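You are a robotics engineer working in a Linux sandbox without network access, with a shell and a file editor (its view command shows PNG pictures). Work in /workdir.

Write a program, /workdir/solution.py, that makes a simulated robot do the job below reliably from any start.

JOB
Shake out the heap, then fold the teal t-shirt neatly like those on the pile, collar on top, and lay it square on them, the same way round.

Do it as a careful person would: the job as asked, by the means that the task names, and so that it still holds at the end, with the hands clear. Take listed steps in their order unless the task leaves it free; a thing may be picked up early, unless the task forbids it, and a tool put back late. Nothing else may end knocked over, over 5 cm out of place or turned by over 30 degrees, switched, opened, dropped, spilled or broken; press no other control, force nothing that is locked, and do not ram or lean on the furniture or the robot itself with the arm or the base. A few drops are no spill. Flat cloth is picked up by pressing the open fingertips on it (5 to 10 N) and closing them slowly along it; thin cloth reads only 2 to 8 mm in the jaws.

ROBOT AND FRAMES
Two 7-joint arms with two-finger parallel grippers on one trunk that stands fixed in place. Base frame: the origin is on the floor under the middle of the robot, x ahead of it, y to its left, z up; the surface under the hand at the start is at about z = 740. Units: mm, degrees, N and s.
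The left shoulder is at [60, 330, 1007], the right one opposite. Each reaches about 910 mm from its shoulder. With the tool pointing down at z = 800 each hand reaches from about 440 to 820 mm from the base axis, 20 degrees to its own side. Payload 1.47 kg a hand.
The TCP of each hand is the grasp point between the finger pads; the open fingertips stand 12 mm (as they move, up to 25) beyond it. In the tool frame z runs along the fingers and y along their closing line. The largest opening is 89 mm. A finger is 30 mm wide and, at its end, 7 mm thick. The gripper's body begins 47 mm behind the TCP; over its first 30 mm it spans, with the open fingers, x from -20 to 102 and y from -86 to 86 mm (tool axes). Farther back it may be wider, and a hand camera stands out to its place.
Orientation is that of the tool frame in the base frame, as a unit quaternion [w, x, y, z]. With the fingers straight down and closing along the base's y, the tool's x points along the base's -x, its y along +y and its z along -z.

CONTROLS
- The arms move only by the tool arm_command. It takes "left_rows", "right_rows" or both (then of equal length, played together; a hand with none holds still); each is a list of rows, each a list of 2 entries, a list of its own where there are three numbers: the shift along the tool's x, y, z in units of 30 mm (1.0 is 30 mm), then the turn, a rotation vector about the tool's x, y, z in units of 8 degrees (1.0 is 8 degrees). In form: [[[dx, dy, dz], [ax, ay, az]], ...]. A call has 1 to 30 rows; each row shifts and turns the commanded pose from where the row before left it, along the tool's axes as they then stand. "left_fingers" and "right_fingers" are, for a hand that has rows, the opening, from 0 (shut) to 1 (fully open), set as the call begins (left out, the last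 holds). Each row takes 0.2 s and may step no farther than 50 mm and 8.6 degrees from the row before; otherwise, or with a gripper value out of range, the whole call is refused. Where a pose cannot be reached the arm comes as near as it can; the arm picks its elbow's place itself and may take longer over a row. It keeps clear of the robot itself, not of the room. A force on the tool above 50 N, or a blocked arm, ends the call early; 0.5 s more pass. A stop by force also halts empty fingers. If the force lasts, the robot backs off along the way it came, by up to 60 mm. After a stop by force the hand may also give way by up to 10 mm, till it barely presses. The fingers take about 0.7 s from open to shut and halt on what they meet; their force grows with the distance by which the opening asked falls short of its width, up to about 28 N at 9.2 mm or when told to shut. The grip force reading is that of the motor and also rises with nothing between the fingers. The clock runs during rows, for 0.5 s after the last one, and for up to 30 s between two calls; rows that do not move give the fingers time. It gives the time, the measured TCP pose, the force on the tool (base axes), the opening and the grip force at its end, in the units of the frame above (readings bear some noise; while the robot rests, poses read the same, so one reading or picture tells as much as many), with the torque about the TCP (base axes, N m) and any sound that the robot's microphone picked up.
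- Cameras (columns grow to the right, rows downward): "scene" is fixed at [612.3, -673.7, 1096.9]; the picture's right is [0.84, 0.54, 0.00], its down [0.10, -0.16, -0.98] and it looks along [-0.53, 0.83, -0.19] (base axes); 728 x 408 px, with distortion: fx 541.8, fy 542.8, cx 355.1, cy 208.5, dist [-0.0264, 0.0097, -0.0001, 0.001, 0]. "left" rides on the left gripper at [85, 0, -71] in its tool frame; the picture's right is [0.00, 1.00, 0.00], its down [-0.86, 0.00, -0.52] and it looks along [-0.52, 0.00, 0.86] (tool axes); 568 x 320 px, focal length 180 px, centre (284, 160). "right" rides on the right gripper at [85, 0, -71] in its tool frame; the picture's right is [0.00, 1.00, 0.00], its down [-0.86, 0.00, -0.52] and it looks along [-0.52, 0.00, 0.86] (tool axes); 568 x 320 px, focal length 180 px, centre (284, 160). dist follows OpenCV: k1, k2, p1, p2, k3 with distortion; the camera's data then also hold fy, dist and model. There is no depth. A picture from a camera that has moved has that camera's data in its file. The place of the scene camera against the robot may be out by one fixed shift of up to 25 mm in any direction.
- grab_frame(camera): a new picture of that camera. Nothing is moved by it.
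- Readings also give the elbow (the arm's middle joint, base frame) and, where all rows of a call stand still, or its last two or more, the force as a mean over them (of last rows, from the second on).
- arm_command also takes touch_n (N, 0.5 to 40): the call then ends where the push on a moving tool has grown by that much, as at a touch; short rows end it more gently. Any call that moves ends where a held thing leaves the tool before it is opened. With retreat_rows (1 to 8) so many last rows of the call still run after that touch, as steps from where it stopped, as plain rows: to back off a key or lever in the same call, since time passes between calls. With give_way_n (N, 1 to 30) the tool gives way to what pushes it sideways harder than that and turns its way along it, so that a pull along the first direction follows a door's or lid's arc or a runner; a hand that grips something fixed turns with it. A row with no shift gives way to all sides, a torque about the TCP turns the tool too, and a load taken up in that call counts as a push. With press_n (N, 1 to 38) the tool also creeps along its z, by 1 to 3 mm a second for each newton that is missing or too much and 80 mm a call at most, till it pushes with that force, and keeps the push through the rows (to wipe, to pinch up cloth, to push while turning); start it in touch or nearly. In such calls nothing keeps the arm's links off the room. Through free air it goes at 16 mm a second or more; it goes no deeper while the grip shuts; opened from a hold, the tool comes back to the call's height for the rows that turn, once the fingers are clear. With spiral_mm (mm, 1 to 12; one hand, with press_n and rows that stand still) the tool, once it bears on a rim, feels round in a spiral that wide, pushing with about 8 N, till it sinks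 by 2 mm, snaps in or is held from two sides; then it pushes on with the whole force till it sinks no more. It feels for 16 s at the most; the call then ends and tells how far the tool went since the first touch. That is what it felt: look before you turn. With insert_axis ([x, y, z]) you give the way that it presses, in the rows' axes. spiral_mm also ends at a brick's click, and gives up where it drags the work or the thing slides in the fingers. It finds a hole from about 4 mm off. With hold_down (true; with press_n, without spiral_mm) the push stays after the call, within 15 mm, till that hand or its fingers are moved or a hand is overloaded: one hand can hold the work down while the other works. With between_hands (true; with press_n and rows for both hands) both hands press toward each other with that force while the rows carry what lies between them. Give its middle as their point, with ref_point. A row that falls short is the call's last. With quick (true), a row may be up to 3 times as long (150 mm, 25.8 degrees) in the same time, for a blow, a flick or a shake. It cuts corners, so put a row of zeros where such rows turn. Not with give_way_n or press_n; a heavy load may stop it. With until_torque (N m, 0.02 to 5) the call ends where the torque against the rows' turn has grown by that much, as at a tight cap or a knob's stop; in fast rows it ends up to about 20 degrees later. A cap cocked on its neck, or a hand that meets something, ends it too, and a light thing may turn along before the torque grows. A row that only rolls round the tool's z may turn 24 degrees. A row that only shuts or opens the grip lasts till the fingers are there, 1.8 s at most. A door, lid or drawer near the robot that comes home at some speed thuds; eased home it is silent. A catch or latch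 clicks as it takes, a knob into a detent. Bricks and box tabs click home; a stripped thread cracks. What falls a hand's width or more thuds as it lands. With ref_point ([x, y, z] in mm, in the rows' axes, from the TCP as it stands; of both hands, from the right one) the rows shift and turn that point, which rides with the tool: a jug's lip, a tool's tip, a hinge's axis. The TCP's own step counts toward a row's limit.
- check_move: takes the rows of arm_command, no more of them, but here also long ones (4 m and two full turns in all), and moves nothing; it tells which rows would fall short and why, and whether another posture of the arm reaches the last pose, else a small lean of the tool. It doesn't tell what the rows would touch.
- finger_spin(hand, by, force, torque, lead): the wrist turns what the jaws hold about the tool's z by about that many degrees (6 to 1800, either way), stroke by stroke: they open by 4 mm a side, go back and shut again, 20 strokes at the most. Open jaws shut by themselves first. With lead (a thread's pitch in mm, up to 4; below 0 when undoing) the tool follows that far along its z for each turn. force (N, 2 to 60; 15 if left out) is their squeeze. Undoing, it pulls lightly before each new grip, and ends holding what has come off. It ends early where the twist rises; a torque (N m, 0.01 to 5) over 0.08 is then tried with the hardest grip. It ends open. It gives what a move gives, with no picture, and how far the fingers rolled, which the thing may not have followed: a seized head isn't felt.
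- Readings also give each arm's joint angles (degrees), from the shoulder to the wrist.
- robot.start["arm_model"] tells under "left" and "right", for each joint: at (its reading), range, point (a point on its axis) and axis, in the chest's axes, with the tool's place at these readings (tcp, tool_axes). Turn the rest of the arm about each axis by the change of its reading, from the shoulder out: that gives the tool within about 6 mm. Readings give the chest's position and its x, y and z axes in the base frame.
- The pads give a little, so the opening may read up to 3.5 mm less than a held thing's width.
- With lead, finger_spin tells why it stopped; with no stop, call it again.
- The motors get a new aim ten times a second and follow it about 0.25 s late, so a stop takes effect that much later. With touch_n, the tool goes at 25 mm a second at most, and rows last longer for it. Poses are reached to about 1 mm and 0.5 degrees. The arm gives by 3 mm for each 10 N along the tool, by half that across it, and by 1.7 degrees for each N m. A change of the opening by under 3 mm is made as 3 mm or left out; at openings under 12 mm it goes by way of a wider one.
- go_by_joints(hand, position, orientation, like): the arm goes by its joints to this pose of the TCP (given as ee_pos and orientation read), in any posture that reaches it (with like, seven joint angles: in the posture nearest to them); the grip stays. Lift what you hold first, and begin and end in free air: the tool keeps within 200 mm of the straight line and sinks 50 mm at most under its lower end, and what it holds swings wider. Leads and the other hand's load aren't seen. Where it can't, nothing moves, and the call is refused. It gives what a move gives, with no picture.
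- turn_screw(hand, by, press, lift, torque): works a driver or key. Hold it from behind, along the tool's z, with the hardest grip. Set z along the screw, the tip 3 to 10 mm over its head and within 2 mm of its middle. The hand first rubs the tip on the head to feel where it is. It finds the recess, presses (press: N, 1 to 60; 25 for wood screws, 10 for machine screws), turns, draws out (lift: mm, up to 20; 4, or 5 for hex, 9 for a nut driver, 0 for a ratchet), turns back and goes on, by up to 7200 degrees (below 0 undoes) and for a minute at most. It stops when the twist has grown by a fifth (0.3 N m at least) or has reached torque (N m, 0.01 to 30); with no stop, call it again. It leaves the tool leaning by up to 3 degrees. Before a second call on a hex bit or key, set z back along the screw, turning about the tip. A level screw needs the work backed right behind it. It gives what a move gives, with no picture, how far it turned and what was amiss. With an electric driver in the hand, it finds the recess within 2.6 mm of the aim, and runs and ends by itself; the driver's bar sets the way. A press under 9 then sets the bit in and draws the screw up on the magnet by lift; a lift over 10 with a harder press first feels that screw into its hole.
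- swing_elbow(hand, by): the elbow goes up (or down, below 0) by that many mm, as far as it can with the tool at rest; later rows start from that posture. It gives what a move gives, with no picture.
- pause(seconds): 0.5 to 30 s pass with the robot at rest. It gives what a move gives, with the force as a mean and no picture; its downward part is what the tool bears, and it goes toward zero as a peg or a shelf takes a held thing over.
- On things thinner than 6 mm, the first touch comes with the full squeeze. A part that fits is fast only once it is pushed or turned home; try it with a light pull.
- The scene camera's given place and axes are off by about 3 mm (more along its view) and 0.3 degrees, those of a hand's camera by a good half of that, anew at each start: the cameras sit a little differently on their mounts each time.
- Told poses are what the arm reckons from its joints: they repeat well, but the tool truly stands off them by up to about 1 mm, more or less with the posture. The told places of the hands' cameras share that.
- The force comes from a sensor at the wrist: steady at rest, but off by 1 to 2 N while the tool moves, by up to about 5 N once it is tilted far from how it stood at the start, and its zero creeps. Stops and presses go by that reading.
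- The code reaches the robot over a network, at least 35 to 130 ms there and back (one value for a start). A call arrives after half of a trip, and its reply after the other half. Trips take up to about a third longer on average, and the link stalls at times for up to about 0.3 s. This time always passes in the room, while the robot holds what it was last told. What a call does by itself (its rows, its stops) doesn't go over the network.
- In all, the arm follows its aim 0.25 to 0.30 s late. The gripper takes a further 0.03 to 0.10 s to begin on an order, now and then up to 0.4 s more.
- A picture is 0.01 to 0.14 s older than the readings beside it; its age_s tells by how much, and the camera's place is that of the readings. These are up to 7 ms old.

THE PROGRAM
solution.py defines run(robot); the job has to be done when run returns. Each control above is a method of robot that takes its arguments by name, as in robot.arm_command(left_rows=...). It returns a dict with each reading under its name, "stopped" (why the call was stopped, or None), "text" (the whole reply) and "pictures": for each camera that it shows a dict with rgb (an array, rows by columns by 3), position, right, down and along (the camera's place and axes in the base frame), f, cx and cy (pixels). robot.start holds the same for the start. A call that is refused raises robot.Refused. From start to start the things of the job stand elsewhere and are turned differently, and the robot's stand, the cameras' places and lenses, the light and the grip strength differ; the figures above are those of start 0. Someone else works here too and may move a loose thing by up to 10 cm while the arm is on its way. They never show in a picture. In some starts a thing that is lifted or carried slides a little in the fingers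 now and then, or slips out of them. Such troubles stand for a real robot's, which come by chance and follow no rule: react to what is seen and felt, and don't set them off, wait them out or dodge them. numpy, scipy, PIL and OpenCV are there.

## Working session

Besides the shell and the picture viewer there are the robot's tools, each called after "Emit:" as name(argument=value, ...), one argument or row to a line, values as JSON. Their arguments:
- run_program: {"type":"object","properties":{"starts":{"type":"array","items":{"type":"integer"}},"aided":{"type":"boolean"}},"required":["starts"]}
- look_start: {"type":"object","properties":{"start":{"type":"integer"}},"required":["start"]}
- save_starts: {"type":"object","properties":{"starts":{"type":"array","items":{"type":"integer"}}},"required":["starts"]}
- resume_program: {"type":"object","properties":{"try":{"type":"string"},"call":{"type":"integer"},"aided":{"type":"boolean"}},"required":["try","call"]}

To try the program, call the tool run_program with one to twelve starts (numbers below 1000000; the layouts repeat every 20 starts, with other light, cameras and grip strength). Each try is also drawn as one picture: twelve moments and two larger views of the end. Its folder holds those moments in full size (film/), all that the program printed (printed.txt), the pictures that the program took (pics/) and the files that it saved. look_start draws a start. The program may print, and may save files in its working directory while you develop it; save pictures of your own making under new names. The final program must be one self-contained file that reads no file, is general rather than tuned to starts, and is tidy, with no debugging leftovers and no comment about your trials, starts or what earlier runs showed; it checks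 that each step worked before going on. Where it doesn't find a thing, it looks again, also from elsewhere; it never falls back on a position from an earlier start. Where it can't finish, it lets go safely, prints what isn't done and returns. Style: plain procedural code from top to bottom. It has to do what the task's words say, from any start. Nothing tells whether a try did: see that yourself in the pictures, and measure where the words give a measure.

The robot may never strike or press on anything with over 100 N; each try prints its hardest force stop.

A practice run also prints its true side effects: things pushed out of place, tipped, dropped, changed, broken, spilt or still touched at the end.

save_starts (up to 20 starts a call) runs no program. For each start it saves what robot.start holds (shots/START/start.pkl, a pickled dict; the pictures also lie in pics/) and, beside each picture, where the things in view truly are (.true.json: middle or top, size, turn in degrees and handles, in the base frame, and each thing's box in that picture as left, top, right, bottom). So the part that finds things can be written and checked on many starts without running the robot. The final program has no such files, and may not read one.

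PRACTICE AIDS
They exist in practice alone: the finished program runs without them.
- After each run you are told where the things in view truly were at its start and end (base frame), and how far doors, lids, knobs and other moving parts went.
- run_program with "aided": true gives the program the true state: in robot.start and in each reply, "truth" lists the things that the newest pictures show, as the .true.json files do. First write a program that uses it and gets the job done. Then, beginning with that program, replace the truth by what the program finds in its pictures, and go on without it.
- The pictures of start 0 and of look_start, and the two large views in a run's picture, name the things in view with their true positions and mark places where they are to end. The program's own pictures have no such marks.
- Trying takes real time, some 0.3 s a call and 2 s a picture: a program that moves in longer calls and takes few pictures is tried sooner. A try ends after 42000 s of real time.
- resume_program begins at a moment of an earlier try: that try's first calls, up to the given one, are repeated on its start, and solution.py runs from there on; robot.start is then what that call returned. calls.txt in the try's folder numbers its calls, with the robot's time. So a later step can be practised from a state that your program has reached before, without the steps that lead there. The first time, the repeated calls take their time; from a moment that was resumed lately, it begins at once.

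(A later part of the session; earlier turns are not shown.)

```bash
cd /workdir; cat dev/sim.py; cat dev/tD.py; cat dev/fake.py; cat dev/tC.py
```

```text
"""Fake robot on the local cloth."""
import sys,pickle,json,copy,time,numpy as np,cv2
sys.path.insert(0,'/workdir/dev');sys.path.insert(0,'/workdir')
import cloth as C
from kin import fk
from fake import ik
from scipy.spatial.transform import Rotation as Rot
HANDS=('left','right')
def tipz(op):return 24.6 if op<50 else 24.6-(op-50)/39*12.6
def spheres(h,q,op):
    p,R,P,A=fk(h,q);S=[]
    el=P[3];wr=P[5];sh=P[1];fl=p-R[:,2]*247
    for t in np.linspace(0,1,6):S.append([*(sh+(el-sh)*t),62])
    a=A[4]*np.sign(A[4]@(wr-el));k=wr-a*((wr-el)@a)
    for t in np.linspace(0,1,7):S.append([*(k+(wr-k)*t),50])
    for z in(-247,-205,-165,-125):S.append([*(p+R[:,2]*z),47])
    for l in [(0,50,-75,30),(0,-50,-75,30),(85,0,-71,24),(45,0,-95,22)]+[(0,s*(op/2+4),z,12) for s in(-1,1) for z in(-40,-15,10)]:S.append([*(p+R@l[:3]),l[3]])
    return np.array(S)
FIX=np.array([[60,y,z,68] for y in(330,-330) for z in(780,850,920)]+[[-100,0,z,35] for z in range(760,1700,50)],float)
def heap(seed,c):
    r=np.random.RandomState(seed);c.X[:,1]=-300-C.UV[:,0];c.X[:,0]=200+C.UV[:,1]
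    for i in range(20):c.step(np.zeros((0,3)))
    while 1:
        c.AI,c.AW=c.under(np.array([r.uniform(220,850),r.uniform(-650,50),742]))
        if len(c.AI):break
    c.AP=np.ascontiguousarray((c.X[c.AI]*c.AW[:,:,None]).sum(1));p0=c.AP[:,:3].copy();d=np.array([430,-250,1600])-p0[0]
    for i in range(700):c.step(p0+d*min(1,i/500))
    w=r.uniform(8,14);a=r.uniform(0,6)
    for i in range(600):t=i/600;c.step(p0+d+[60*t*np.cos(w*t+a),60*t*np.sin(w*t+a),-760*t])
    c.AI=c.AI[:0];c.AW=c.AW[:0];c.AP=c.AP[:0]
    for i in range(300):c.step(np.zeros((0,3)))
    c.X[:,:2]+=np.array([330,-110])-(c.X[:,:2].max(0)+c.X[:,:2].min(0))/2;c.V[:]=0
class Sim:
    class Refused(Exception):pass
    def __init__(s,k,flat=None,verbose=True,**kw):
        s.start=pickle.load(open(f'/workdir/shots/{k%20}/start.pkl','rb'));s.k=k;s.verbose=verbose
        th=[o for c in('left','scene') for o in json.load(open(f'/workdir/shots/{k%20}/pics/000_{c}.true.json'))['things'] if 'folded' in o['name'] and o['centre'][2]>760][0]
        s.c=C.Cloth(**kw)
        if flat is None:
            f=f'/tmp/heap{k}.npy'
            try:s.c.X=np.load(f)
            except OSError:heap(k,s.c);np.save(f,s.c.X)
        else:s.c.X[:,:3]=flat
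        a=np.radians(th['yaw']+90);s.c.PL[:,:3]=[[*th['centre'][:2],0],[np.cos(a),np.sin(a),0],[-np.sin(a),np.cos(a),0]]
        s.q={h:np.array(s.start[h+'_joint angles']) for h in HANDS};s.cmd={h:fk(h,s.q[h])[:2] for h in HANDS};s.pose=dict(s.cmd)
        s.op={h:89. for h in HANDS};s.want=dict(s.op);s.att={h:None for h in HANDS};s.F={h:np.zeros(3) for h in HANDS};s.t=0;s.still=0;s.film=[];s.calls=0;s.warn=[];s.slip=0;s.rng=np.random.RandomState(k)
        s.start['pictures']={c:s.picture(c) for c in HANDS}
    def say(s,*a):
        s.warn.append(a)
        if s.verbose:print('   !! call',s.calls,*a)
    def rep(s,stop=None):
        r={'t':round(s.t,1),'stopped':stop,'text':''}
        for h in HANDS:
            p,R,P,A=fk(h,s.q[h]);x=Rot.from_matrix(R).as_quat()
            r.update({h+'_ee_pos':p.round(1).tolist(),h+'_orientation':[x[3],*x[:3]],h+'_contact_force':s.F[h].round(1).tolist(),h+'_opening':max(s.op[h],4. if s.att[h] else 0),h+'_joint angles':s.q[h].round(1).tolist(),h+'_elbow':P[3].tolist()})
        return r
    def catch(s,h):
        p,R=s.pose[h];I=[];Wt=[];L=[];n=[];o=s.op[h]/2
        for y in(-o,o):
            for x in(-9,9):
                i,w=s.c.under(p+R@[x,y,tipz(s.op[h])],45);I.append(i);Wt.append(w);n.append(len(i))
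        I=np.vstack(I);Wt=np.vstack(Wt)
        if min(n)==0:s.say(h,'pinch layers',n)
        if min(n[0]+n[1],n[2]+n[3])==0:return
        X=(s.c.X[I][:,:,:3]*Wt[:,:,None]).sum(1);L=(X-p)@R;s.att[h]=dict(I=I,W=Wt,L=L,o=s.op[h],uv=(C.UV[I]*Wt[:,:,None]).sum(1));s.relink()
        if s.verbose:print('   pinch',h,'layers',n,'uv',np.unique((s.att[h]['uv']/30).round()*30,axis=0).astype(int).tolist() if max(n)>2 else s.att[h]['uv'].mean(0).round())
    def relink(s):
        a=[s.att[h] for h in HANDS if s.att[h]];c=s.c;s.still=0
        c.AI=np.ascontiguousarray(np.vstack([np.zeros((0,3),np.int64)]+[x['I'] for x in a]));c.AW=np.ascontiguousarray(np.vstack([np.zeros((0,3))]+[x['W'] for x in a]));c.AP=np.ascontiguousarray((c.X[c.AI]*c.AW[:,:,None]).sum(1))
    def tick(s,pose):
        "0.02 s"
        moved=False;old=s.pose;s.pose=pose;tg=[]
        for h in HANDS:
            d=np.clip(s.want[h]-s.op[h],-2.5,2.5);s.op[h]+=d;a=s.att[h]
            if a and d>0 and s.op[h]>10:s.att[h]=None;s.relink()
            elif a:
                L=a['L'].copy();k=min(1,(s.op[h]+8)/a['o']);L[:,2]-=(1-k)*(L[:,2]-L[:,2].min())*0+(1-k)*2;L[:,1]*=k;tg.append(pose[h][0]+L@pose[h][1].T)
        tg=np.vstack([np.zeros((0,3))]+tg);p0=s.c.AP[:,:3].copy()
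        if len(tg) and np.abs(tg-p0).max()>.05:s.still=0
        if s.still<10:
            f=sum(s.c.step(p0+(tg-p0)*(i+1)/5) for i in range(5))/5;j=0
            for h in HANDS:
                n=len(s.att[h]['I']) if s.att[h] else 0;s.F[h]=.7*s.F[h]+.3*f[j:j+n].sum(0);j+=n
                if np.linalg.norm(s.F[h])>9 and s.att[h]:s.say(h,'pulled out');s.att[h]=None;s.relink();break
            s.still=s.still+1 if np.percentile(np.abs(s.c.V[:,:3]).max(1),97)<6 else 0
        s.t+=.02
    def check(s,hs):
        S={h:spheres(h,s.q[h],s.op[h]) for h in HANDS};out={}
        gap=lambda a,b:(np.linalg.norm(a[:,None,:3]-b[:,:3],axis=2)-a[:,None,3]-b[:,3]).min()
        out['arm-arm']=gap(S['left'],S['right'])-20
        for h in hs:
            a=S[h];out[h+' fix']=gap(a[6:],FIX)-10;out[h+' wall']=min(880-(a[:,0]+a[:,3]).max(),500-(a[:,1]+a[:,3]).max())-5
            p,R=fk(h,s.q[h])[:2];tips=np.array([p+R@[x,y,tipz(s.op[h])] for x in(-15,15) for y in(-s.op[h]/2-5,s.op[h]/2+5)])
            b=np.vstack([np.c_[tips,np.zeros(4)],a[:-6]]);r=b[:,:3]-s.c.PL[0,:3];on=(np.abs(r@s.c.PL[1,:3])<195+b[:,3]*.7)&(np.abs(r@s.c.PL[2,:3])<150+b[:,3]*.7)
            out[h+' floor']=(b[:,2]-b[:,3]-np.where(on,780,740)).min()+4;out[h+' j6']=abs(s.q[h][5])-6;out[h+' self']=gap(a[13:],a[:4])
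            out[h+' cloth']=gap(np.vstack([a[:15],FIX]),np.c_[s.c.X[::3,:3],np.zeros(len(s.c.X[::3]))])+8
        return out
    def go_by_joints(s,hand,position,orientation,like=None):
        s.calls+=1;R=Rot.from_quat([*orientation[1:],orientation[0]]).as_matrix();s.q[hand],e=ik(hand,s.q[hand] if like is None else like,np.array(position),R,100)
        assert e<2 and not s.att[hand];s.cmd[hand]=s.pose[hand]=(np.array(position),R);s.t+=3.6;return s.rep()
    def pause(s,seconds):
        for i in range(int(seconds*50)):s.tick(s.pose)
        return s.rep()
    def arm_command(s,left_rows=None,right_rows=None,left_fingers=None,right_fingers=None,quick=False,touch_n=None,press_n=None):
        s.calls+=1;rows={h:r for h,r in zip(HANDS,(left_rows,right_rows)) if r};n=len(next(iter(rows.values())));assert n<=30 and all(len(r)==n for r in rows.values())
        Q=[dict(s.q)];CM=[dict(s.cmd)];T=[0];short={}
        for i in range(n):
            q=dict(Q[-1]);cm=dict(CM[-1]);dt=.2
            for h in rows:
                d,w=np.array(rows[h][i],float);k=3 if quick else 1
                assert np.linalg.norm(d)*30<=50*k and np.linalg.norm(w)*8<=8.6*k
                p,R=cm[h];cm[h]=(p+R@d*30,R@Rot.from_rotvec(np.radians(w)*8).as_matrix());q[h],e=ik(h,q[h],*cm[h]);short[h]=max(short.get(h,0),e)
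                dt=max(dt,np.abs(q[h]-Q[-1][h]).max()/(110 if quick else 60),np.linalg.norm(d)*30/25 if touch_n else 0)
            Q.append(q);CM.append(cm);T.append(T[-1]+dt)
        for h in short:
            if short[h]>3:s.say(h,'short',round(short[h]))
        for h,f in zip(HANDS,(left_fingers,right_fingers)):
            if f is not None:
                assert h in rows and 0<=f<=1
                if f<.05 and s.op[h]>10 and not s.att[h]:s.catch(h)
                s.want[h]=f*89
        ts=np.arange(0,T[-1]+.7,.02);PO={};worst={};F0={h:s.F[h].copy() for h in HANDS};stop=None
        for h in rows:
            FK=[fk(h,q[h])[:2] for q in Q];A=np.array([np.r_[p,R.ravel(),q[h]] for (p,R),q in zip(FK,Q)]);A=np.array([np.interp(ts,T,a) for a in A.T]).T
            A=np.vstack([A[:1]]*20+[A]);ker=np.hanning(22)[1:-1];ker/=ker.sum();PO[h]=np.array([np.convolve(a,ker,'valid') for a in A.T]).T
        drop=s.rng.uniform(0,T[-1]) if s.rng.rand()<s.slip else -1
        for j,t in enumerate(ts):
            pose=dict(s.pose)
            for h in rows:
                u,_,v=np.linalg.svd(PO[h][j,3:12].reshape(3,3));pose[h]=(PO[h][j,:3],u@v);s.q[h]=PO[h][j,12:]
            s.tick(pose)
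            if j%8==0:
                for k,v in s.check(rows).items():worst[k]=min(worst.get(k,99),v)
            if touch_n and any(np.linalg.norm(s.F[h]-F0[h])>touch_n for h in rows):stop='force changed';break
            hs=[h for h in rows if s.att[h] and s.op[h]<5]
            if 0<drop<t and hs:h=hs[s.rng.randint(len(hs))];s.att[h]=None;s.relink();stop='the held thing left the tool';s.say(h,'SLIP');break
        s.cmd=dict(s.pose) if stop else CM[-1]
        for j in range(12):s.tick(s.pose)
        while any(abs(s.op[h]-s.want[h])>.1 for h in HANDS) and not any(np.abs(np.array(r)).max()>0 for r in rows.values()):s.tick(s.pose)
        bad={k:round(v) for k,v in worst.items() if v<0}
        if bad:s.say(bad,{h:s.q[h].round().tolist() for h in rows})
        s.frame();return s.rep(stop)
    def frame(s):s.film.append((s.calls,s.t,s.c.X.copy(),dict(s.pose),s.still))
    def picture(s,h):
        p,R=s.pose[h];cam=dict(position=p+R@[85,0,-71],right=R[:,1],down=R@[-.8565,0,-.516],along=R@[-.516,0,.8565],f=180.2,cx=284.,cy=160.)
        im,_=C.render(s.c.X,cam,s.c.PL);o=HANDS[1-HANDS.index(h)]
        for x in np.vstack([spheres(o,s.q[o],s.op[o]),FIX]):
            d=x[:3]-cam['position'];z=d@cam['along']
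            if z>x[3]:cv2.circle(im,(int(284+180*(d@cam['right'])/z),int(160+180*(d@cam['down'])/z)),int(180*x[3]/z),(200,200,200),-1)
        for g in(-1,1):
            P=np.array([[x,g*(s.op[h]/2+y),z] for x in(-15,15) for y,z in((0,tipz(s.op[h])),(7,tipz(s.op[h])),(0,-47),(25,-47))])-[85,0,-71];z=P@[-.516,0,.8565]
            cv2.fillConvexPoly(im,cv2.convexHull(np.c_[284+180*P[:,1]/z,160+180*(P@[-.8565,0,-.516])/z].astype(np.int32)),(70,70,72))
        cv2.fillConvexPoly(im,np.array([[90,320],[150,250],[418,250],[478,320]]),(220,220,220))
        im=np.clip(cv2.GaussianBlur(im,(0,0),.7)+s.rng.normal(0,2,im.shape),0,255).astype(np.uint8)
        return dict(cam,rgb=im)
    def grab_frame(s,camera):
        for j in range(6):s.tick(s.pose)
        return dict(s.rep(),pictures={camera:s.picture(camera)})
    def where(s,u,h):
        k=np.argsort(np.linalg.norm(C.UV-[u,h],axis=1)+(C.SIDE==0)*99)[:4];A=np.c_[C.UV[k],np.ones(4)];return np.array([u,h,1])@np.linalg.lstsq(A,s.c.X[k,:3],rcond=None)[0]
    def sheet(s,f,frames=None,cols=5,side=True):
        ims=[];last=None
        for n,t,X,pose,still in (s.film if frames is None else frames):
            if frames is None and last is not None and np.abs(X-last).max()<25:continue
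            last=X
            if X[:,2].max()>1000 and side:
                e=np.array([1500.,-1100,1400]);a=np.array([480,-250,1130])-e;a/=np.linalg.norm(a);r=np.cross(a,[0,0,1]);r/=np.linalg.norm(r)
                im=C.render(X,dict(position=e,along=a,right=r,down=np.cross(a,r),f=310,cx=160,cy=100),s.c.PL,320,200)[0]
            else:
                im=C.render(X,None,s.c.PL,320,200,(900,480,4))[0]
                for h in HANDS:cv2.circle(im,(int((480-pose[h][0][1])/4),int((900-pose[h][0][0])/4)),3,(255,80,80) if h=='left' else (255,255,0),1)
            cv2.putText(im,f'{n} t{t:.0f}',(3,12),0,.4,(255,255,255),1);im[-1]=0;im[:,-1]=0;ims.append(im)
        while len(ims)%cols:ims.append(ims[0]*0)
        cv2.imwrite(f,np.vstack([np.hstack(ims[i:i+cols]) for i in range(0,len(ims),cols)])[:,:,::-1])
    def score(s):
        X=s.c.X;r=X[:,:3]-s.c.PL[0,:3];a=r@s.c.PL[1,:3];b=r@s.c.PL[2,:3];k=np.argmin(np.linalg.norm(C.UV-[0,588],axis=1)+(C.SIDE==0)*99);j=np.argmin(np.linalg.norm(C.UV-[0,500],axis=1)+(C.SIDE!=1)*99)
        near=np.hypot(*(X[:,:2]-X[j,:2]).T)<20
        return dict(collar=round(a.max()-186),fold=round(a.min()+186),left=round(b.max()-143),right=round(b.min()+143),neck=round(b[k]),up=bool(X[j,2]>X[near,2].max()-6),top=round(X[:,2].max()-780),low=round(X[:,2].min()-780))
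def flatshirt(x,y,az,up=1):
    "hem middle at x,y; collar toward az"
    a=np.radians(az);d=np.array([np.cos(a),np.sin(a)]);n=np.array([d[1],-d[0]])*up
    return np.c_[[x,y]+np.outer(C.UV[:,1],d)+np.outer(C.UV[:,0],n),744+up*np.array([-1.5,1.5,0])[C.SIDE]]
from sim import *
np.set_printoptions(precision=1,suppress=True)
exec(open('p1.py').read());exec(open('p2.py').read())
for k in map(int,sys.argv[1:]):
    print('=====',k);r=Sim(k);state.clear();marks=[]
    def note(*a):
        print(*a,flush=True)
        if a[0]=='stage':r.frame();marks.append(r.film[-1]);pickle.dump((r,dict(state),a[1]),open(f'/tmp/ck{k}_{len(marks)}.pkl','wb'))
    try:run(r)
    except Exception:
        import traceback;traceback.print_exc()
    print(r.score(),r.t);r.sheet(f'/workdir/v/d{k}.png');r.sheet(f'/workdir/v/m{k}.png',marks[1:],6)
import sys,pickle,numpy as np,json
sys.path.insert(0,'/workdir/dev');sys.path.insert(0,'/workdir')
from kin import fk
from scipy.spatial.transform import Rotation as Rot
LIM=np.array([[-175,175],[-116,118],[-175,175],[-3,181],[-175,175],[-95,178],[-175,175]],float)
def ik(h,q,p,R,it=30):
    q=np.array(q,float)
    for _ in range(it):
        t,Q,P,A=fk(h,q);e=np.r_[p-t,300*Rot.from_matrix(R@Q.T).as_rotvec()]
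        if np.linalg.norm(e)<.2:break
        J=np.vstack([np.cross(A,t-P).T,300*A.T]);d=J.T@np.linalg.solve(J@J.T+100*np.eye(6),e)
        d*=min(1,.2/np.abs(d).max());q=np.clip(q+np.degrees(d),LIM[:,0],LIM[:,1])
    return q,np.linalg.norm(e)
class Fake:
    class Refused(Exception):pass
    def __init__(s,k):
        s.start=pickle.load(open(f'/workdir/shots/{k}/start.pkl','rb'));s.start['truth']=json.load(open(f'/workdir/shots/{k}/pics/000_left.true.json'))['things']
        s.q={h:np.array(s.start[h+'_joint angles']) for h in('left','right')};s.c={h:fk(h,s.q[h])[:2] for h in s.q};s.t=0
    def rep(s):
        r={'t':round(s.t,1),'stopped':None}
        for h in s.q:
            p,R,P,A=fk(h,s.q[h]);x=Rot.from_matrix(R).as_quat()
            r.update({h+'_ee_pos':p.round().tolist(),h+'_orientation':[x[3],*x[:3]],h+'_contact_force':0,h+'_opening':3,h+'_joint angles':s.q[h].round().tolist()})
        return r
    def go_by_joints(s,hand,position,orientation,like):
        R=Rot.from_quat([*orientation[1:],orientation[0]]).as_matrix();s.q[hand],e=ik(hand,like,np.array(position),R,100);s.c[hand]=(np.array(position),R);s.t+=3.6;return s.rep()
    def arm_command(s,**a):
        for h in s.q:
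            rows=a.get(h+'_rows',[]);worst=0;ymax=0;j6=99;dq=0
            for d,w in rows:
                k=3 if a.get('quick') else 1
                assert np.linalg.norm(d)*30<=50*k and np.linalg.norm(w)*8<=8.6*k
                p,R=s.c[h];s.c[h]=(p+R@d*30,R@Rot.from_rotvec(np.radians(w)*8).as_matrix())
                q0=s.q[h];s.q[h],e=ik(h,s.q[h],*s.c[h]);worst=max(worst,e);ymax=max(ymax,fk(h,s.q[h])[2][2:,1].max());j6=min(j6,s.q[h][5]);dq=max(dq,np.abs(q0-s.q[h]).max());n=len(rows)
            if rows and (worst>2 or ymax>385 or j6<8 or dq>25): print('  !!',h,'short',round(worst),'ymax',round(ymax),'j6',round(j6),'dq',round(dq))
        s.t+=n*.22+1;return s.rep()
    def grab_frame(s,camera): return {'pictures':s.start['pictures']}
from sim import *
exec(open('lib2.py').read())
B=float(sys.argv[1]);U=float(sys.argv[3]);k=int(sys.argv[4])
r=Sim(k,flat=flatshirt(450,-660,90),B=B);init(r)
gbj('left',V(520,130,1150),ori('left',V(520,130,1150)),[24,0,0,90,0,75,0]);gbj('right',V(480,-450,1200),ori('right',V(480,-450,1200)),[0,0,0,90,0,75,0])
H=665-(U-80)*.338-25
a,b=r.where(-U,H),r.where(U,H);print(a,b)
pinch({'left':(a,0),'right':(b,0)})
Y=(0,0);L=2*U;c=(a+b)/2
go([pair(c+V(0,-80,200),180,L,(-180,-180)),pair(c+V(0,-200,450),135,L,(-180,-180)),pair(V(600,-300,740+H+30),90,L,(-180,-180)),{'n':4}],step=70)
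go([pair(V(600,-300,740+H),90,L,(-180,-180)),pair(V(300,-300,740+H-290),90,L,(-180,-180))],step=40)
go([pair(V(400,-300,740+H-350),90,L,(-180,-180)),pair(V(310+H-300,-300,770),90,L,(-180,-180))],step=40)
free();r.pause(1);r.frame()
print([r.where(u,h).round() for u,h in((-143,5),(143,5),(0,300),(80,660))])
a,b=r.where(-143,560),r.where(-143,325)
pinch({'left':(a,0),'right':(b,0)});L=np.linalg.norm(a-b);c=(a+b)/2
pc=r.c.PL[0,:3]+[0,0,780];d=r.c.PL[1,:3];n=r.c.PL[2,:3];paz=np.degrees(np.arctan2(d[1],d[0]));o=pc+d*(186-665+(560+325)/2)
go([pair(c+V(0,-80,200),0,L,Y),pair(c+V(0,0,560),paz,L,Y),pair(o+n*110+UP*530,paz,L,Y),{'n':4}],step=60)
go([pair(o+n*100+UP*490,paz,L,Y),pair(o-n*160+UP*280,paz,L,Y)],step=40)
go([pair(o-n*100+UP*210,paz,L,Y),pair(o+n*130+UP*35,paz,L,Y)],step=40)
free();r.pause(1);r.frame()
print(r.score());r.sheet(f'/workdir/v/{sys.argv[2]}.png',r.film[2:])
```

```bash
cd /workdir; cat dev/cloth.py; ls runs v | head -80
```

```text
"""Local stand-in for the cloth (mm, s, unit vertex mass)."""
import numpy as np,cv2
from scipy.spatial import Delaunay
from jit import jit
def outline(front):
    n=[(80,665),(70,632),(45,600),(0,588)] if front else [(80,665),(55,648),(28,642),(0,640)]
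    return [(0,0),(228,0),(228,430),(312,412),(368,546),(228,615)]+n
def mesh(s=28):
    UV=[];side=[];T=[];key={}
    for f in (1,0):
        o=np.array(outline(f),float);o=np.vstack([o[1:],o[-2:0:-1]*[-1,1]]);B=[];seam=[]
        for a,b in zip(o,np.roll(o,-1,0)):
            n=max(1,int(round(np.linalg.norm(b-a)/s)))
            B+=[a+(b-a)*i/n for i in range(n)]
        B=np.array(B);poly=o.astype(np.float32)
        G=[(x+(j%2)*s/2,y) for j,y in enumerate(np.arange(s*.866,700,s*.866)) for x in np.arange(-15*s,15*s,s)]
        G=np.array([g for g in G if cv2.pointPolygonTest(poly,g,True)>s*.55]);P=np.vstack([B,G])
        t=Delaunay(P).simplices;cr=lambda t:(lambda a,b:a[:,0]*b[:,1]-a[:,1]*b[:,0])(P[t[:,1]]-P[t[:,0]],P[t[:,2]]-P[t[:,0]])
        t=t[[cv2.pointPolygonTest(poly,tuple(c),True)>1 for c in P[t].mean(1)]];t=t[np.abs(cr(t))>20]
        for _ in range(8):
            S=np.zeros_like(P);N=np.zeros(len(P))
            for i in range(3):
                for j in(1,2):np.add.at(S,t[:,i],P[t[:,(i+j)%3]]);np.add.at(N,t[:,i],1)
            P[len(B):]=(S/N[:,None])[len(B):]
        t=np.where((cr(t)>0)[:,None]==bool(f),t,t[:,::-1]);ids=[]
        for i,p in enumerate(P):
            u,h=abs(p[0]),p[1];cuff=abs((u-312)*134-(h-412)*56)<5 and 413<h<545 and u>305
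            sm=i<len(B) and not(h<1 and u<227) and not cuff and not(u<79.5 and h>500)
            k=(round(p[0]),round(p[1]),2 if sm else f)
            if k not in key:key[k]=len(UV);UV.append(p);side.append(k[2])
            ids.append(key[k])
        T.append(np.c_[np.array(ids)[t],np.full(len(t),f)])
    return np.array(UV),np.array(side),np.vstack(T)
UV,SIDE,TRI=mesh();N=len(UV);TRI=np.ascontiguousarray(TRI,np.int64)
ed={}
for a,b,c,f in TRI:
    for p,q,r in((a,b,c),(b,c,a),(c,a,b)):ed.setdefault((min(p,q),max(p,q)),[]).append((r,f))
E=np.array(list(ed),np.int64);E=np.ascontiguousarray(E[np.random.RandomState(0).permutation(len(E))]);EL=np.linalg.norm(UV[E[:,0]]-UV[E[:,1]],axis=1)
BI=[];BK=[]
def cot(o,a,b):
    a=UV[a]-UV[o];b=UV[b]-UV[o];return a@b/abs(a[0]*b[1]-a[1]*b[0])
def area(o,a,b):
    a=UV[a]-UV[o];b=UV[b]-UV[o];return abs(a[0]*b[1]-a[1]*b[0])/2
for (p,q),v in ed.items():
    if len(v)==2 and v[0][1]==v[1][1]:
        r,s_=v[0][0],v[1][0];c1,c2,c3,c4=cot(p,q,r),cot(p,q,s_),cot(q,p,r),cot(q,p,s_)
        BI.append((p,q,r,s_));BK.append(np.array([c3+c4,c1+c2,-c1-c3,-c2-c4])*np.sqrt(3/(area(p,q,r)+area(p,q,s_))))
BI=np.array(BI,np.int64);BK=np.array(BK);MASS=.14/N
@jit
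def forces(X:'V',Vv:'V',A:'V',n:'i',BI:'I',BK:'F',nb:'i',kb:'f',T:'I',nt:'i',drag:'f',damp:'f'):
    for i in range(n): A[i]=vec(0.0,0.0,-9810.0)-Vv[i]*damp
    for j in range(nb):
        k=j*4;a=BI[k];b=BI[k+1];c=BI[k+2];d=BI[k+3];wa=BK[k];wb=BK[k+1];wc=BK[k+2];wd=BK[k+3]
        f=((X[a]+Vv[a]*0.006)*wa+(X[b]+Vv[b]*0.006)*wb+(X[c]+Vv[c]*0.006)*wc+(X[d]+Vv[d]*0.006)*wd)*kb
        A[a]-=f*wa;A[b]-=f*wb;A[c]-=f*wc;A[d]-=f*wd
    for j in range(nt):
        a=T[j*4];b=T[j*4+1];c=T[j*4+2];m=cross(X[b]-X[a],X[c]-X[a]);m=m/sqrt(dot(m,m)+0.001)
        s=dot(m,Vv[a]+Vv[b]+Vv[c]);f=m*s*min(abs(s)*drag,3.0)
        A[a]-=f;A[b]-=f;A[c]-=f
@jit
def broad(X:'V',Vv:'V',n:'i',T:'I',nt:'i',E:'I',ne:'i',H:'I',NX:'I',LO:'V',HI:'V',K:'I',CNT:'I',h:'f',tt:'f'):
    nc=0;mg=h+2.5
    for i in range(8192):H[i]=-1
    for i in range(n):
        p=X[i]*0.03;k=(int(X_(p))*1031+int(Y_(p))*33+int(Z_(p)))&8191;NX[i]=H[k];H[k]=i
    for t in range(nt):
        a=T[t*4];b=T[t*4+1];c=T[t*4+2];xa=X[a];e1=X[b]-xa;e2=X[c]-xa
        g=mg+min(sqrt(dot(Vv[a],Vv[a]))*tt,9.0)
        lo=min(min(xa,X[b]),X[c])-g;hi=max(max(xa,X[b]),X[c])+g
        m=cross(e1,e2);mm=dot(m,m)+0.000001;g1=cross(e2,m)/mm;g2=cross(m,e1)/mm;m=m/sqrt(mm)
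        for ix in range(int(X_(lo)*0.03),int(X_(hi)*0.03)+1):
            for iy in range(int(Y_(lo)*0.03),int(Y_(hi)*0.03)+1):
                for iz in range(int(Z_(lo)*0.03),int(Z_(hi)*0.03)+1):
                    j=H[(ix*1031+iy*33+iz)&8191]
                    for _ in range(999):
                        if j<0:break
                        i=j;j=NX[j];r=X[i]-xa;u=dot(r,g1);v=dot(r,g2);s=min(min(u,v),1.0-u-v)
                        if s<-0.5 or i==a or i==b or i==c:continue
                        w=Vv[i]-Vv[a]*(1.0-u-v)-Vv[b]*u-Vv[c]*v;w=sqrt(dot(w,w))*tt
                        if abs(dot(r,m))<mg+w and s>-0.15-w*0.05 and nc<99000:
                            k=nc*4;K[k]=i;K[k+1]=a;K[k+2]=b;K[k+3]=c;nc+=1
    CNT[0]=nc
    for i in range(8192):H[i]=-1
    for t in range(ne):
        a=E[t*2];b=E[t*2+1];xa=X[a];e1=X[b]-xa;p=xa+e1*0.5;aa=dot(e1,e1)
        g=mg*0.5+min(sqrt(dot(Vv[a],Vv[a]))*tt*0.5,4.0);hw=abs(e1)*0.5+g;LO[t]=p;HI[t]=hw
        lo=(p-hw-16.0)*0.03;hi=(p+hw+16.0)*0.03
        for ix in range(int(X_(lo)),int(X_(hi))+1):
            for iy in range(int(Y_(lo)),int(Y_(hi))+1):
                for iz in range(int(Z_(lo)),int(Z_(hi))+1):
                    j=H[(ix*1031+iy*33+iz)&8191]
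                    for _ in range(999):
                        if j<0:break
                        i=j;j=NX[j];r=max(abs(LO[i]-p)-HI[i]-hw,0.0)
                        if dot(r,r)>0.0:continue
                        c=E[i*2];q=E[i*2+1]
                        if c==a or c==b or q==a or q==b:continue
                        e2=X[q]-X[c];r=xa-X[c];ee=dot(e2,e2);bb=dot(e1,e2);cc=dot(e1,r);ff=dot(e2,r);s=1.0/(aa*ee-bb*bb+1.0)
                        u=(bb*ff-cc*ee)*s;v=(aa*ff-bb*cc)*s;s=min(min(u,v),1.0-max(u,v))
                        if s<-0.4:continue
                        r=r+e1*u-e2*v;w=Vv[a]*(1.0-u)+Vv[b]*u-Vv[c]*(1.0-v)-Vv[q]*v;w=sqrt(dot(w,w))*tt
                        if sqrt(dot(r,r))<mg+w and s>-0.03-w*0.05 and nc<99000:
                            k=nc*4;K[k]=a;K[k+1]=b;K[k+2]=c;K[k+3]=q;nc+=1
        p=p*0.03;k=(int(X_(p))*1031+int(Y_(p))*33+int(Z_(p)))&8191;NX[t]=H[k];H[k]=t
    CNT[1]=nc
@jit
def detect(X:'V',Vv:'V',K:'I',CNT:'I',CI:'I',CW:'F',CN:'V',h:'f',tt:'f'):
    nc=0;mg=h+0.8
    for t in range(CNT[0]):
        k=t*4;i=K[k];a=K[k+1];b=K[k+2];c=K[k+3];xa=X[a];e1=X[b]-xa;e2=X[c]-xa;r=X[i]-xa
        aa=dot(e1,e1);bb=dot(e1,e2);ee=dot(e2,e2);cc=dot(e1,r);ff=dot(e2,r);s=1.0/(aa*ee-bb*bb+0.01);u=(ee*cc-bb*ff)*s;v=(aa*ff-bb*cc)*s
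        if min(min(u,v),1.0-u-v)<-0.12:continue
        u=max(u,0.0);v=max(v,0.0);s=1.0/max(u+v,1.0);u=u*s;v=v*s;w=1.0-u-v
        r=r-e1*u-e2*v;d=sqrt(dot(r,r))+0.000001;r=r/d
        if d+min(dot(Vv[i]-Vv[a]*w-Vv[b]*u-Vv[c]*v,r),0.0)*tt<mg and nc<59000:
            k=nc*4;CI[k]=i;CI[k+1]=a;CI[k+2]=b;CI[k+3]=c;CW[k]=1.0;CW[k+1]=-w;CW[k+2]=-u;CW[k+3]=-v;CN[nc]=r;nc+=1
    for t in range(CNT[0],CNT[1]):
        k=t*4;a=K[k];b=K[k+1];c=K[k+2];q=K[k+3];xa=X[a];e1=X[b]-xa;aa=dot(e1,e1)
        e2=X[q]-X[c];r=xa-X[c];ee=dot(e2,e2);bb=dot(e1,e2);cc=dot(e1,r);ff=dot(e2,r);s=1.0/(aa*ee-bb*bb+1.0)
        u=(bb*ff-cc*ee)*s;v=(aa*ff-bb*cc)*s
        if min(u,v)<0.0 or max(u,v)>1.0:continue
        r=r+e1*u-e2*v;d=sqrt(dot(r,r))+0.000001;r=r/d
        if d+min(dot(Vv[a]*(1.0-u)+Vv[b]*u-Vv[c]*(1.0-v)-Vv[q]*v,r),0.0)*tt<mg and nc<59000:
            k=nc*4;CI[k]=a;CI[k+1]=b;CI[k+2]=c;CI[k+3]=q;CW[k]=1.0-u;CW[k+1]=u;CW[k+2]=v-1.0;CW[k+3]=-v;CN[nc]=r;nc+=1
    return nc
@jit
def sub(X:'V',P:'V',Vv:'V',A:'V',n:'i',E:'I',EL:'F',ne:'i',CI:'I',CW:'F',CN:'V',nc:'i',AI:'I',AW:'F',AP:'V',AV:'V',AF:'V',na:'i',PL:'V',dt:'f',steps:'i',kt:'f',kc:'f',h:'f',mu:'f',mug:'f'):
    for st in range(steps):
        for i in range(n):
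            P[i]=X[i];X[i]+=(Vv[i]+A[i]*dt)*dt
        for j in range(na):
            k=j*3;a=AI[k];b=AI[k+1];c=AI[k+2];wa=AW[k];wb=AW[k+1];wc=AW[k+2];AP[j]+=AV[j]*dt
            r=(AP[j]-X[a]*wa-X[b]*wb-X[c]*wc)/(wa*wa+wb*wb+wc*wc+0.3)
            X[a]+=r*wa;X[b]+=r*wb;X[c]+=r*wc;AF[j]+=r
        for j in range(ne):
            a=E[j*2];b=E[j*2+1];r=X[b]-X[a];l=sqrt(dot(r,r))+0.000001;s=l-EL[j]
            r=r*((dot(r-P[b]+P[a],r)/l*0.12+max(s,0.0)*kt+min(s,0.0)*kc+min(s+EL[j]*0.3,0.0)*0.1)/l);X[a]+=r;X[b]-=r
        for j in range(nc):
            k=j*4;a=CI[k];b=CI[k+1];c=CI[k+2];d=CI[k+3];wa=CW[k];wb=CW[k+1];wc=CW[k+2];wd=CW[k+3];m=CN[j]
            r=X[a]*wa+X[b]*wb+X[c]*wc+X[d]*wd;s=h-dot(r,m)
            if s>0.0:
                r=r-(P[a]*wa+P[b]*wb+P[c]*wc+P[d]*wd);l=dot(r,m);s=min(s,max(-l,0.0)+0.02+s*s*0.04)
                r=r-m*l;l=sqrt(dot(r,r))+0.000001
                r=(m*s-r*min(1.0,mu*s/l))/(wa*wa+wb*wb+wc*wc+wd*wd)
                X[a]+=r*wa;X[b]+=r*wb;X[c]+=r*wc;X[d]+=r*wd
        for i in range(n):
            p=X[i];m=vec(0.0,0.0,1.0);s=741.5-Z_(p)
            if Z_(p)<783.0:
                r=p-PL[0];u=dot(r,PL[1]);v=dot(r,PL[2]);du=190.0-abs(u);dv=147.0-abs(v);dz=781.5-Z_(p)
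                if du>0.0 and dv>0.0:
                    s=dz
                    if du<s:
                        s=du;m=PL[1]*(u/abs(u))
                    if dv<s:
                        s=dv;m=PL[2]*(v/abs(v))
                    s=min(s,1.0);p=max(p,vec(-9999.0,-9999.0,741.5))
            if X_(p)>877.0:p=min(p,vec(877.0,9999.0,9999.0))
            if s>0.0:
                r=p-P[i];r=r-m*dot(r,m);l=sqrt(dot(r,r))+0.000001;p=p+m*s-r*min(1.0,mug*s/l)
            X[i]=p;Vv[i]=(p-P[i])/dt
@jit
def raster(Q:'V',T:'I',nt:'i',w:'i',hh:'i',ZB:'F',ID:'I',BC:'V'):
    for t in range(nt):
        a=Q[T[t*4]];b=Q[T[t*4+1]];c=Q[T[t*4+2]];lo=min(min(a,b),c);hi=max(max(a,b),c)
        if Z_(lo)<=0.0:continue
        e1=b-a;e2=c-a;det=X_(e1)*Y_(e2)-Y_(e1)*X_(e2)
        if abs(det)<0.00001:continue
        for y in range(max(0,int(Y_(lo))),min(hh,int(Y_(hi))+1)):
            for x in range(max(0,int(X_(lo))),min(w,int(X_(hi))+1)):
                dx=x-X_(a);dy=y-Y_(a);u=(dx*Y_(e2)-dy*X_(e2))/det;v=(dy*X_(e1)-dx*Y_(e1))/det
                if min(u,v)<0.0 or u+v>1.0:continue
                z=Z_(a+e1*u+e2*v);k=y*w+x
                if z>ZB[k]:
                    ZB[k]=z;ID[k]=t;BC[k]=vec((1.0-u-v)*Z_(a),u*Z_(b),v*Z_(c))/z
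z4=lambda n:np.zeros((n,4))
W=dict(K=np.zeros(400000,np.int64),CNT=np.zeros(2,np.int64),k=0,H=np.zeros(8192,np.int64),NX=np.zeros(4000,np.int64),LO=z4(4000),HI=z4(4000),CI=np.zeros(240000,np.int64),CW=np.zeros(240000),CN=z4(60000),A=z4(N),P=z4(N))
class Cloth:
    def __init__(s,B=1e-5,mu=.5,mug=.7):
        s.X=z4(N);s.X[:,0]=500+UV[:,0];s.X[:,1]=-UV[:,1];s.X[:,2]=745+np.array([-2,2,0])[SIDE];s.V=z4(N)
        s.B,s.mu,s.mug=B,mu,mug;s.PL=z4(3);s.PL[0,:3]=(5000,0,0);s.PL[1,0]=s.PL[2,1]=1;s.AI=np.zeros((0,3),np.int64);s.AW=np.zeros((0,3));s.AP=z4(0);s.nc=0
    def step(s,target,T=.004):
        "target: attachment places at the end of the step; returns the forces on the attachments (N)"
        na=len(s.AI);AV=z4(na);AF=z4(na);AV[:,:3]=(target-s.AP[:,:3])/T;dt=T/5
        forces(s.X,s.V,W['A'],N,BI,BK,len(BI),s.B*1e6/MASS,TRI,len(TRI),4e-5,.8)
        if W['k']%6==0 or W.get('who') is not s:broad(s.X,s.V,N,TRI,len(TRI),E,len(E),W['H'],W['NX'],W['LO'],W['HI'],W['K'],W['CNT'],2.4,T*7);W['who']=s
        W['k']+=1;s.nc=detect(s.X,s.V,W['K'],W['CNT'],W['CI'],W['CW'],W['CN'],2.4,T*1.3)
        sub(s.X,W['P'],s.V,W['A'],N,E,EL,len(E),W['CI'],W['CW'],W['CN'],s.nc,s.AI,s.AW,s.AP,AV,AF,na,s.PL,dt,5,.5,.01,2.4,s.mu,s.mug)
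        return -AF[:,:3]/5/dt**2*MASS/1000
    def under(s,p,up=25):
        "layers crossed by the vertical through p"
        a,b,c=(s.X[TRI[:,i],:3] for i in range(3));e1=b-a;e2=c-a;r=p-a;det=e1[:,0]*e2[:,1]-e1[:,1]*e2[:,0]+1e-9
        u=(r[:,0]*e2[:,1]-r[:,1]*e2[:,0])/det;v=(r[:,1]*e1[:,0]-r[:,0]*e1[:,1])/det;w=np.c_[1-u-v,u,v];z=a[:,2]+u*e1[:,2]+v*e2[:,2]
        k=np.nonzero((w.min(1)>=0)&(z>p[2]-8)&(z<p[2]+up))[0];return TRI[k,:3],w[k]
def texture(front):
    t=np.ones((700,820,3),np.float32)*np.float32([62,108,120]);o=np.array(outline(front)[5+1:]);o=np.vstack([o,o[-2::-1]*[-1,1]])+[410,0]
    cv2.polylines(t,[o.astype(np.int32)],False,(54,94,104),40)
    if front:
        m=np.zeros((700,820),np.uint8);cv2.putText(m,'LAB TEAM',(338,700-495),0,1.0,255,5);t[m[::-1]>0]=(190,200,200)
    return t
TEX=np.array([texture(0),texture(1)])
def render(X,cam,pile=None,w=568,h=320,ortho=None):
    V_=X[:,:3];T=TRI;uv=UV
    if pile is not None:
        o=np.array([(-137,321),(137,321),(137,642),(80,665),(0,642),(-80,665),(-137,642),(0,450)],float);n=len(V_)
        top=pile[0,:3]+np.outer(o[:,1]-505,pile[1,:3])-np.outer(o[:,0],pile[2,:3]);top[:,2]=780;bot=top+[8,4,-40]
        t=[(n+7,n+i,n+(i+1)%7,1) for i in range(7)]+[(n+i,n+8+i,n+(i+1)%7,0) for i in range(7)]+[(n+8+i,n+8+(i+1)%7,n+(i+1)%7,0) for i in range(7)]
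        V_=np.vstack([V_,top,bot]);T=np.vstack([T,t]);uv=np.vstack([UV,o,o])
    Q=z4(len(V_))
    if ortho:
        x1,y1,s=ortho;Q[:,0]=(y1-V_[:,1])/s;Q[:,1]=(x1-V_[:,0])/s;Q[:,2]=V_[:,2];eye=np.array([0,0,1e6])
    else:
        eye=cam['position'];d=V_-eye;z=d@cam['along'];z=np.where(z>20,z,-1);Q[:,0]=cam['cx']+cam['f']*(d@cam['right'])/z;Q[:,1]=cam['cy']+cam['f']*(d@cam['down'])/z;Q[:,2]=1/z
    ZB=np.zeros(w*h);ID=np.full(w*h,-1,np.int64);BC=z4(w*h);raster(Q,np.ascontiguousarray(T),len(T),w,h,ZB,ID,BC)
    fn=np.cross(V_[T[:,1]]-V_[T[:,0]],V_[T[:,2]]-V_[T[:,0]]);fn/=np.linalg.norm(fn,axis=1)[:,None]+1e-9
    k=np.nonzero(ID>=0)[0];t=T[ID[k]];b=BC[k,:3];p=(uv[t[:,:3]]*b[:,:,None]).sum(1);n=fn[ID[k]];P=(V_[t[:,:3]]*b[:,:,None]).sum(1)
    s=np.sign(((eye-P)*n).sum(1));hand=np.sign(fn[0,2]) if 0 else -1
    out=s*OUT>0;sh=.55+.5*np.clip((n*s[:,None])@np.array([.35,.3,.88]),0,1)
    im=np.ones((w*h,3),np.float32)*np.float32([62,61,62])
    im[k]=TEX[np.where(out|(ID[k]>=len(TRI)),t[:,3],0),np.clip(p[:,1],0,699).astype(int),np.clip(p[:,0]+410,0,819).astype(int)]*sh[:,None]
    Z=np.zeros(w*h);Z[k]=P[:,2]-740;Z=Z.reshape(h,w).astype(np.float32);ao=np.clip(cv2.GaussianBlur(Z,(0,0),2.5)-Z,0,6)/6
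    return np.clip(im.reshape(h,w,3)*(1-.35*ao[...,None]),0,255).astype(np.uint8),ID.reshape(h,w)
OUT=1
if __name__=='__main__':
    import time
    c=Cloth();c.X[:,1]=-300-UV[:,0];c.X[:,0]=200+UV[:,1];print(N,len(TRI),len(E))
    t=time.time()
    for i in range(250):c.step(np.zeros((0,3)))
    print(time.time()-t,c.nc,np.abs(c.V).max(),c.X[:,2].max())
    ims=[render(c.X,None,None,400,300,(900,150,2.5))[0]]
    c.AI,c.AW=c.under(np.array([700,-660,742]));c.AP=np.ascontiguousarray((c.X[c.AI]*c.AW[:,:,None]).sum(1));p0=c.AP[:,:3].copy();t=time.time()
    for i in range(1000):f=c.step(p0+np.array([-200,300,900])*min(1,i/600))
    print(time.time()-t,c.nc,np.abs(c.V).max(),np.ptp(c.X[:,2]),f.sum(0))
    cam=dict(position=np.array([1400.,-360,1250]),along=np.array([-1.,0,0]),right=np.array([0,1.,0]),down=np.array([0,0,-1.]),f=280,cx=200,cy=150)
    ims.append(render(c.X,cam,None,400,300)[0]);p0=c.AP[:,:3].copy();t=time.time()
    for i in range(1000):f=c.step(p0+np.array([0,-100,-850])*min(1,i/700))
    print(time.time()-t,c.nc,np.abs(c.V).max(),np.ptp(c.X[:,2]),f.sum(0))
    ims.append(render(c.X,None,None,400,300,(900,150,2.5))[0]);cv2.imwrite('/workdir/v/a.png',np.hstack(ims)[:,:,::-1])
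runs:
002_start1
003_start1
004_start0
004_start1
004_start2
005_start0
005_start1
005_start10
005_start11
005_start2
005_start3
005_start4
005_start5
005_start6
005_start7
005_start8
005_start9

v:
a.png
b.png
d0.png
d1.png
d2.png
d3.png
d5.png
m0.png
m1.png
m3.png
m5.png
starts0.png
starts1.png
starts2.png
starts3.png
```

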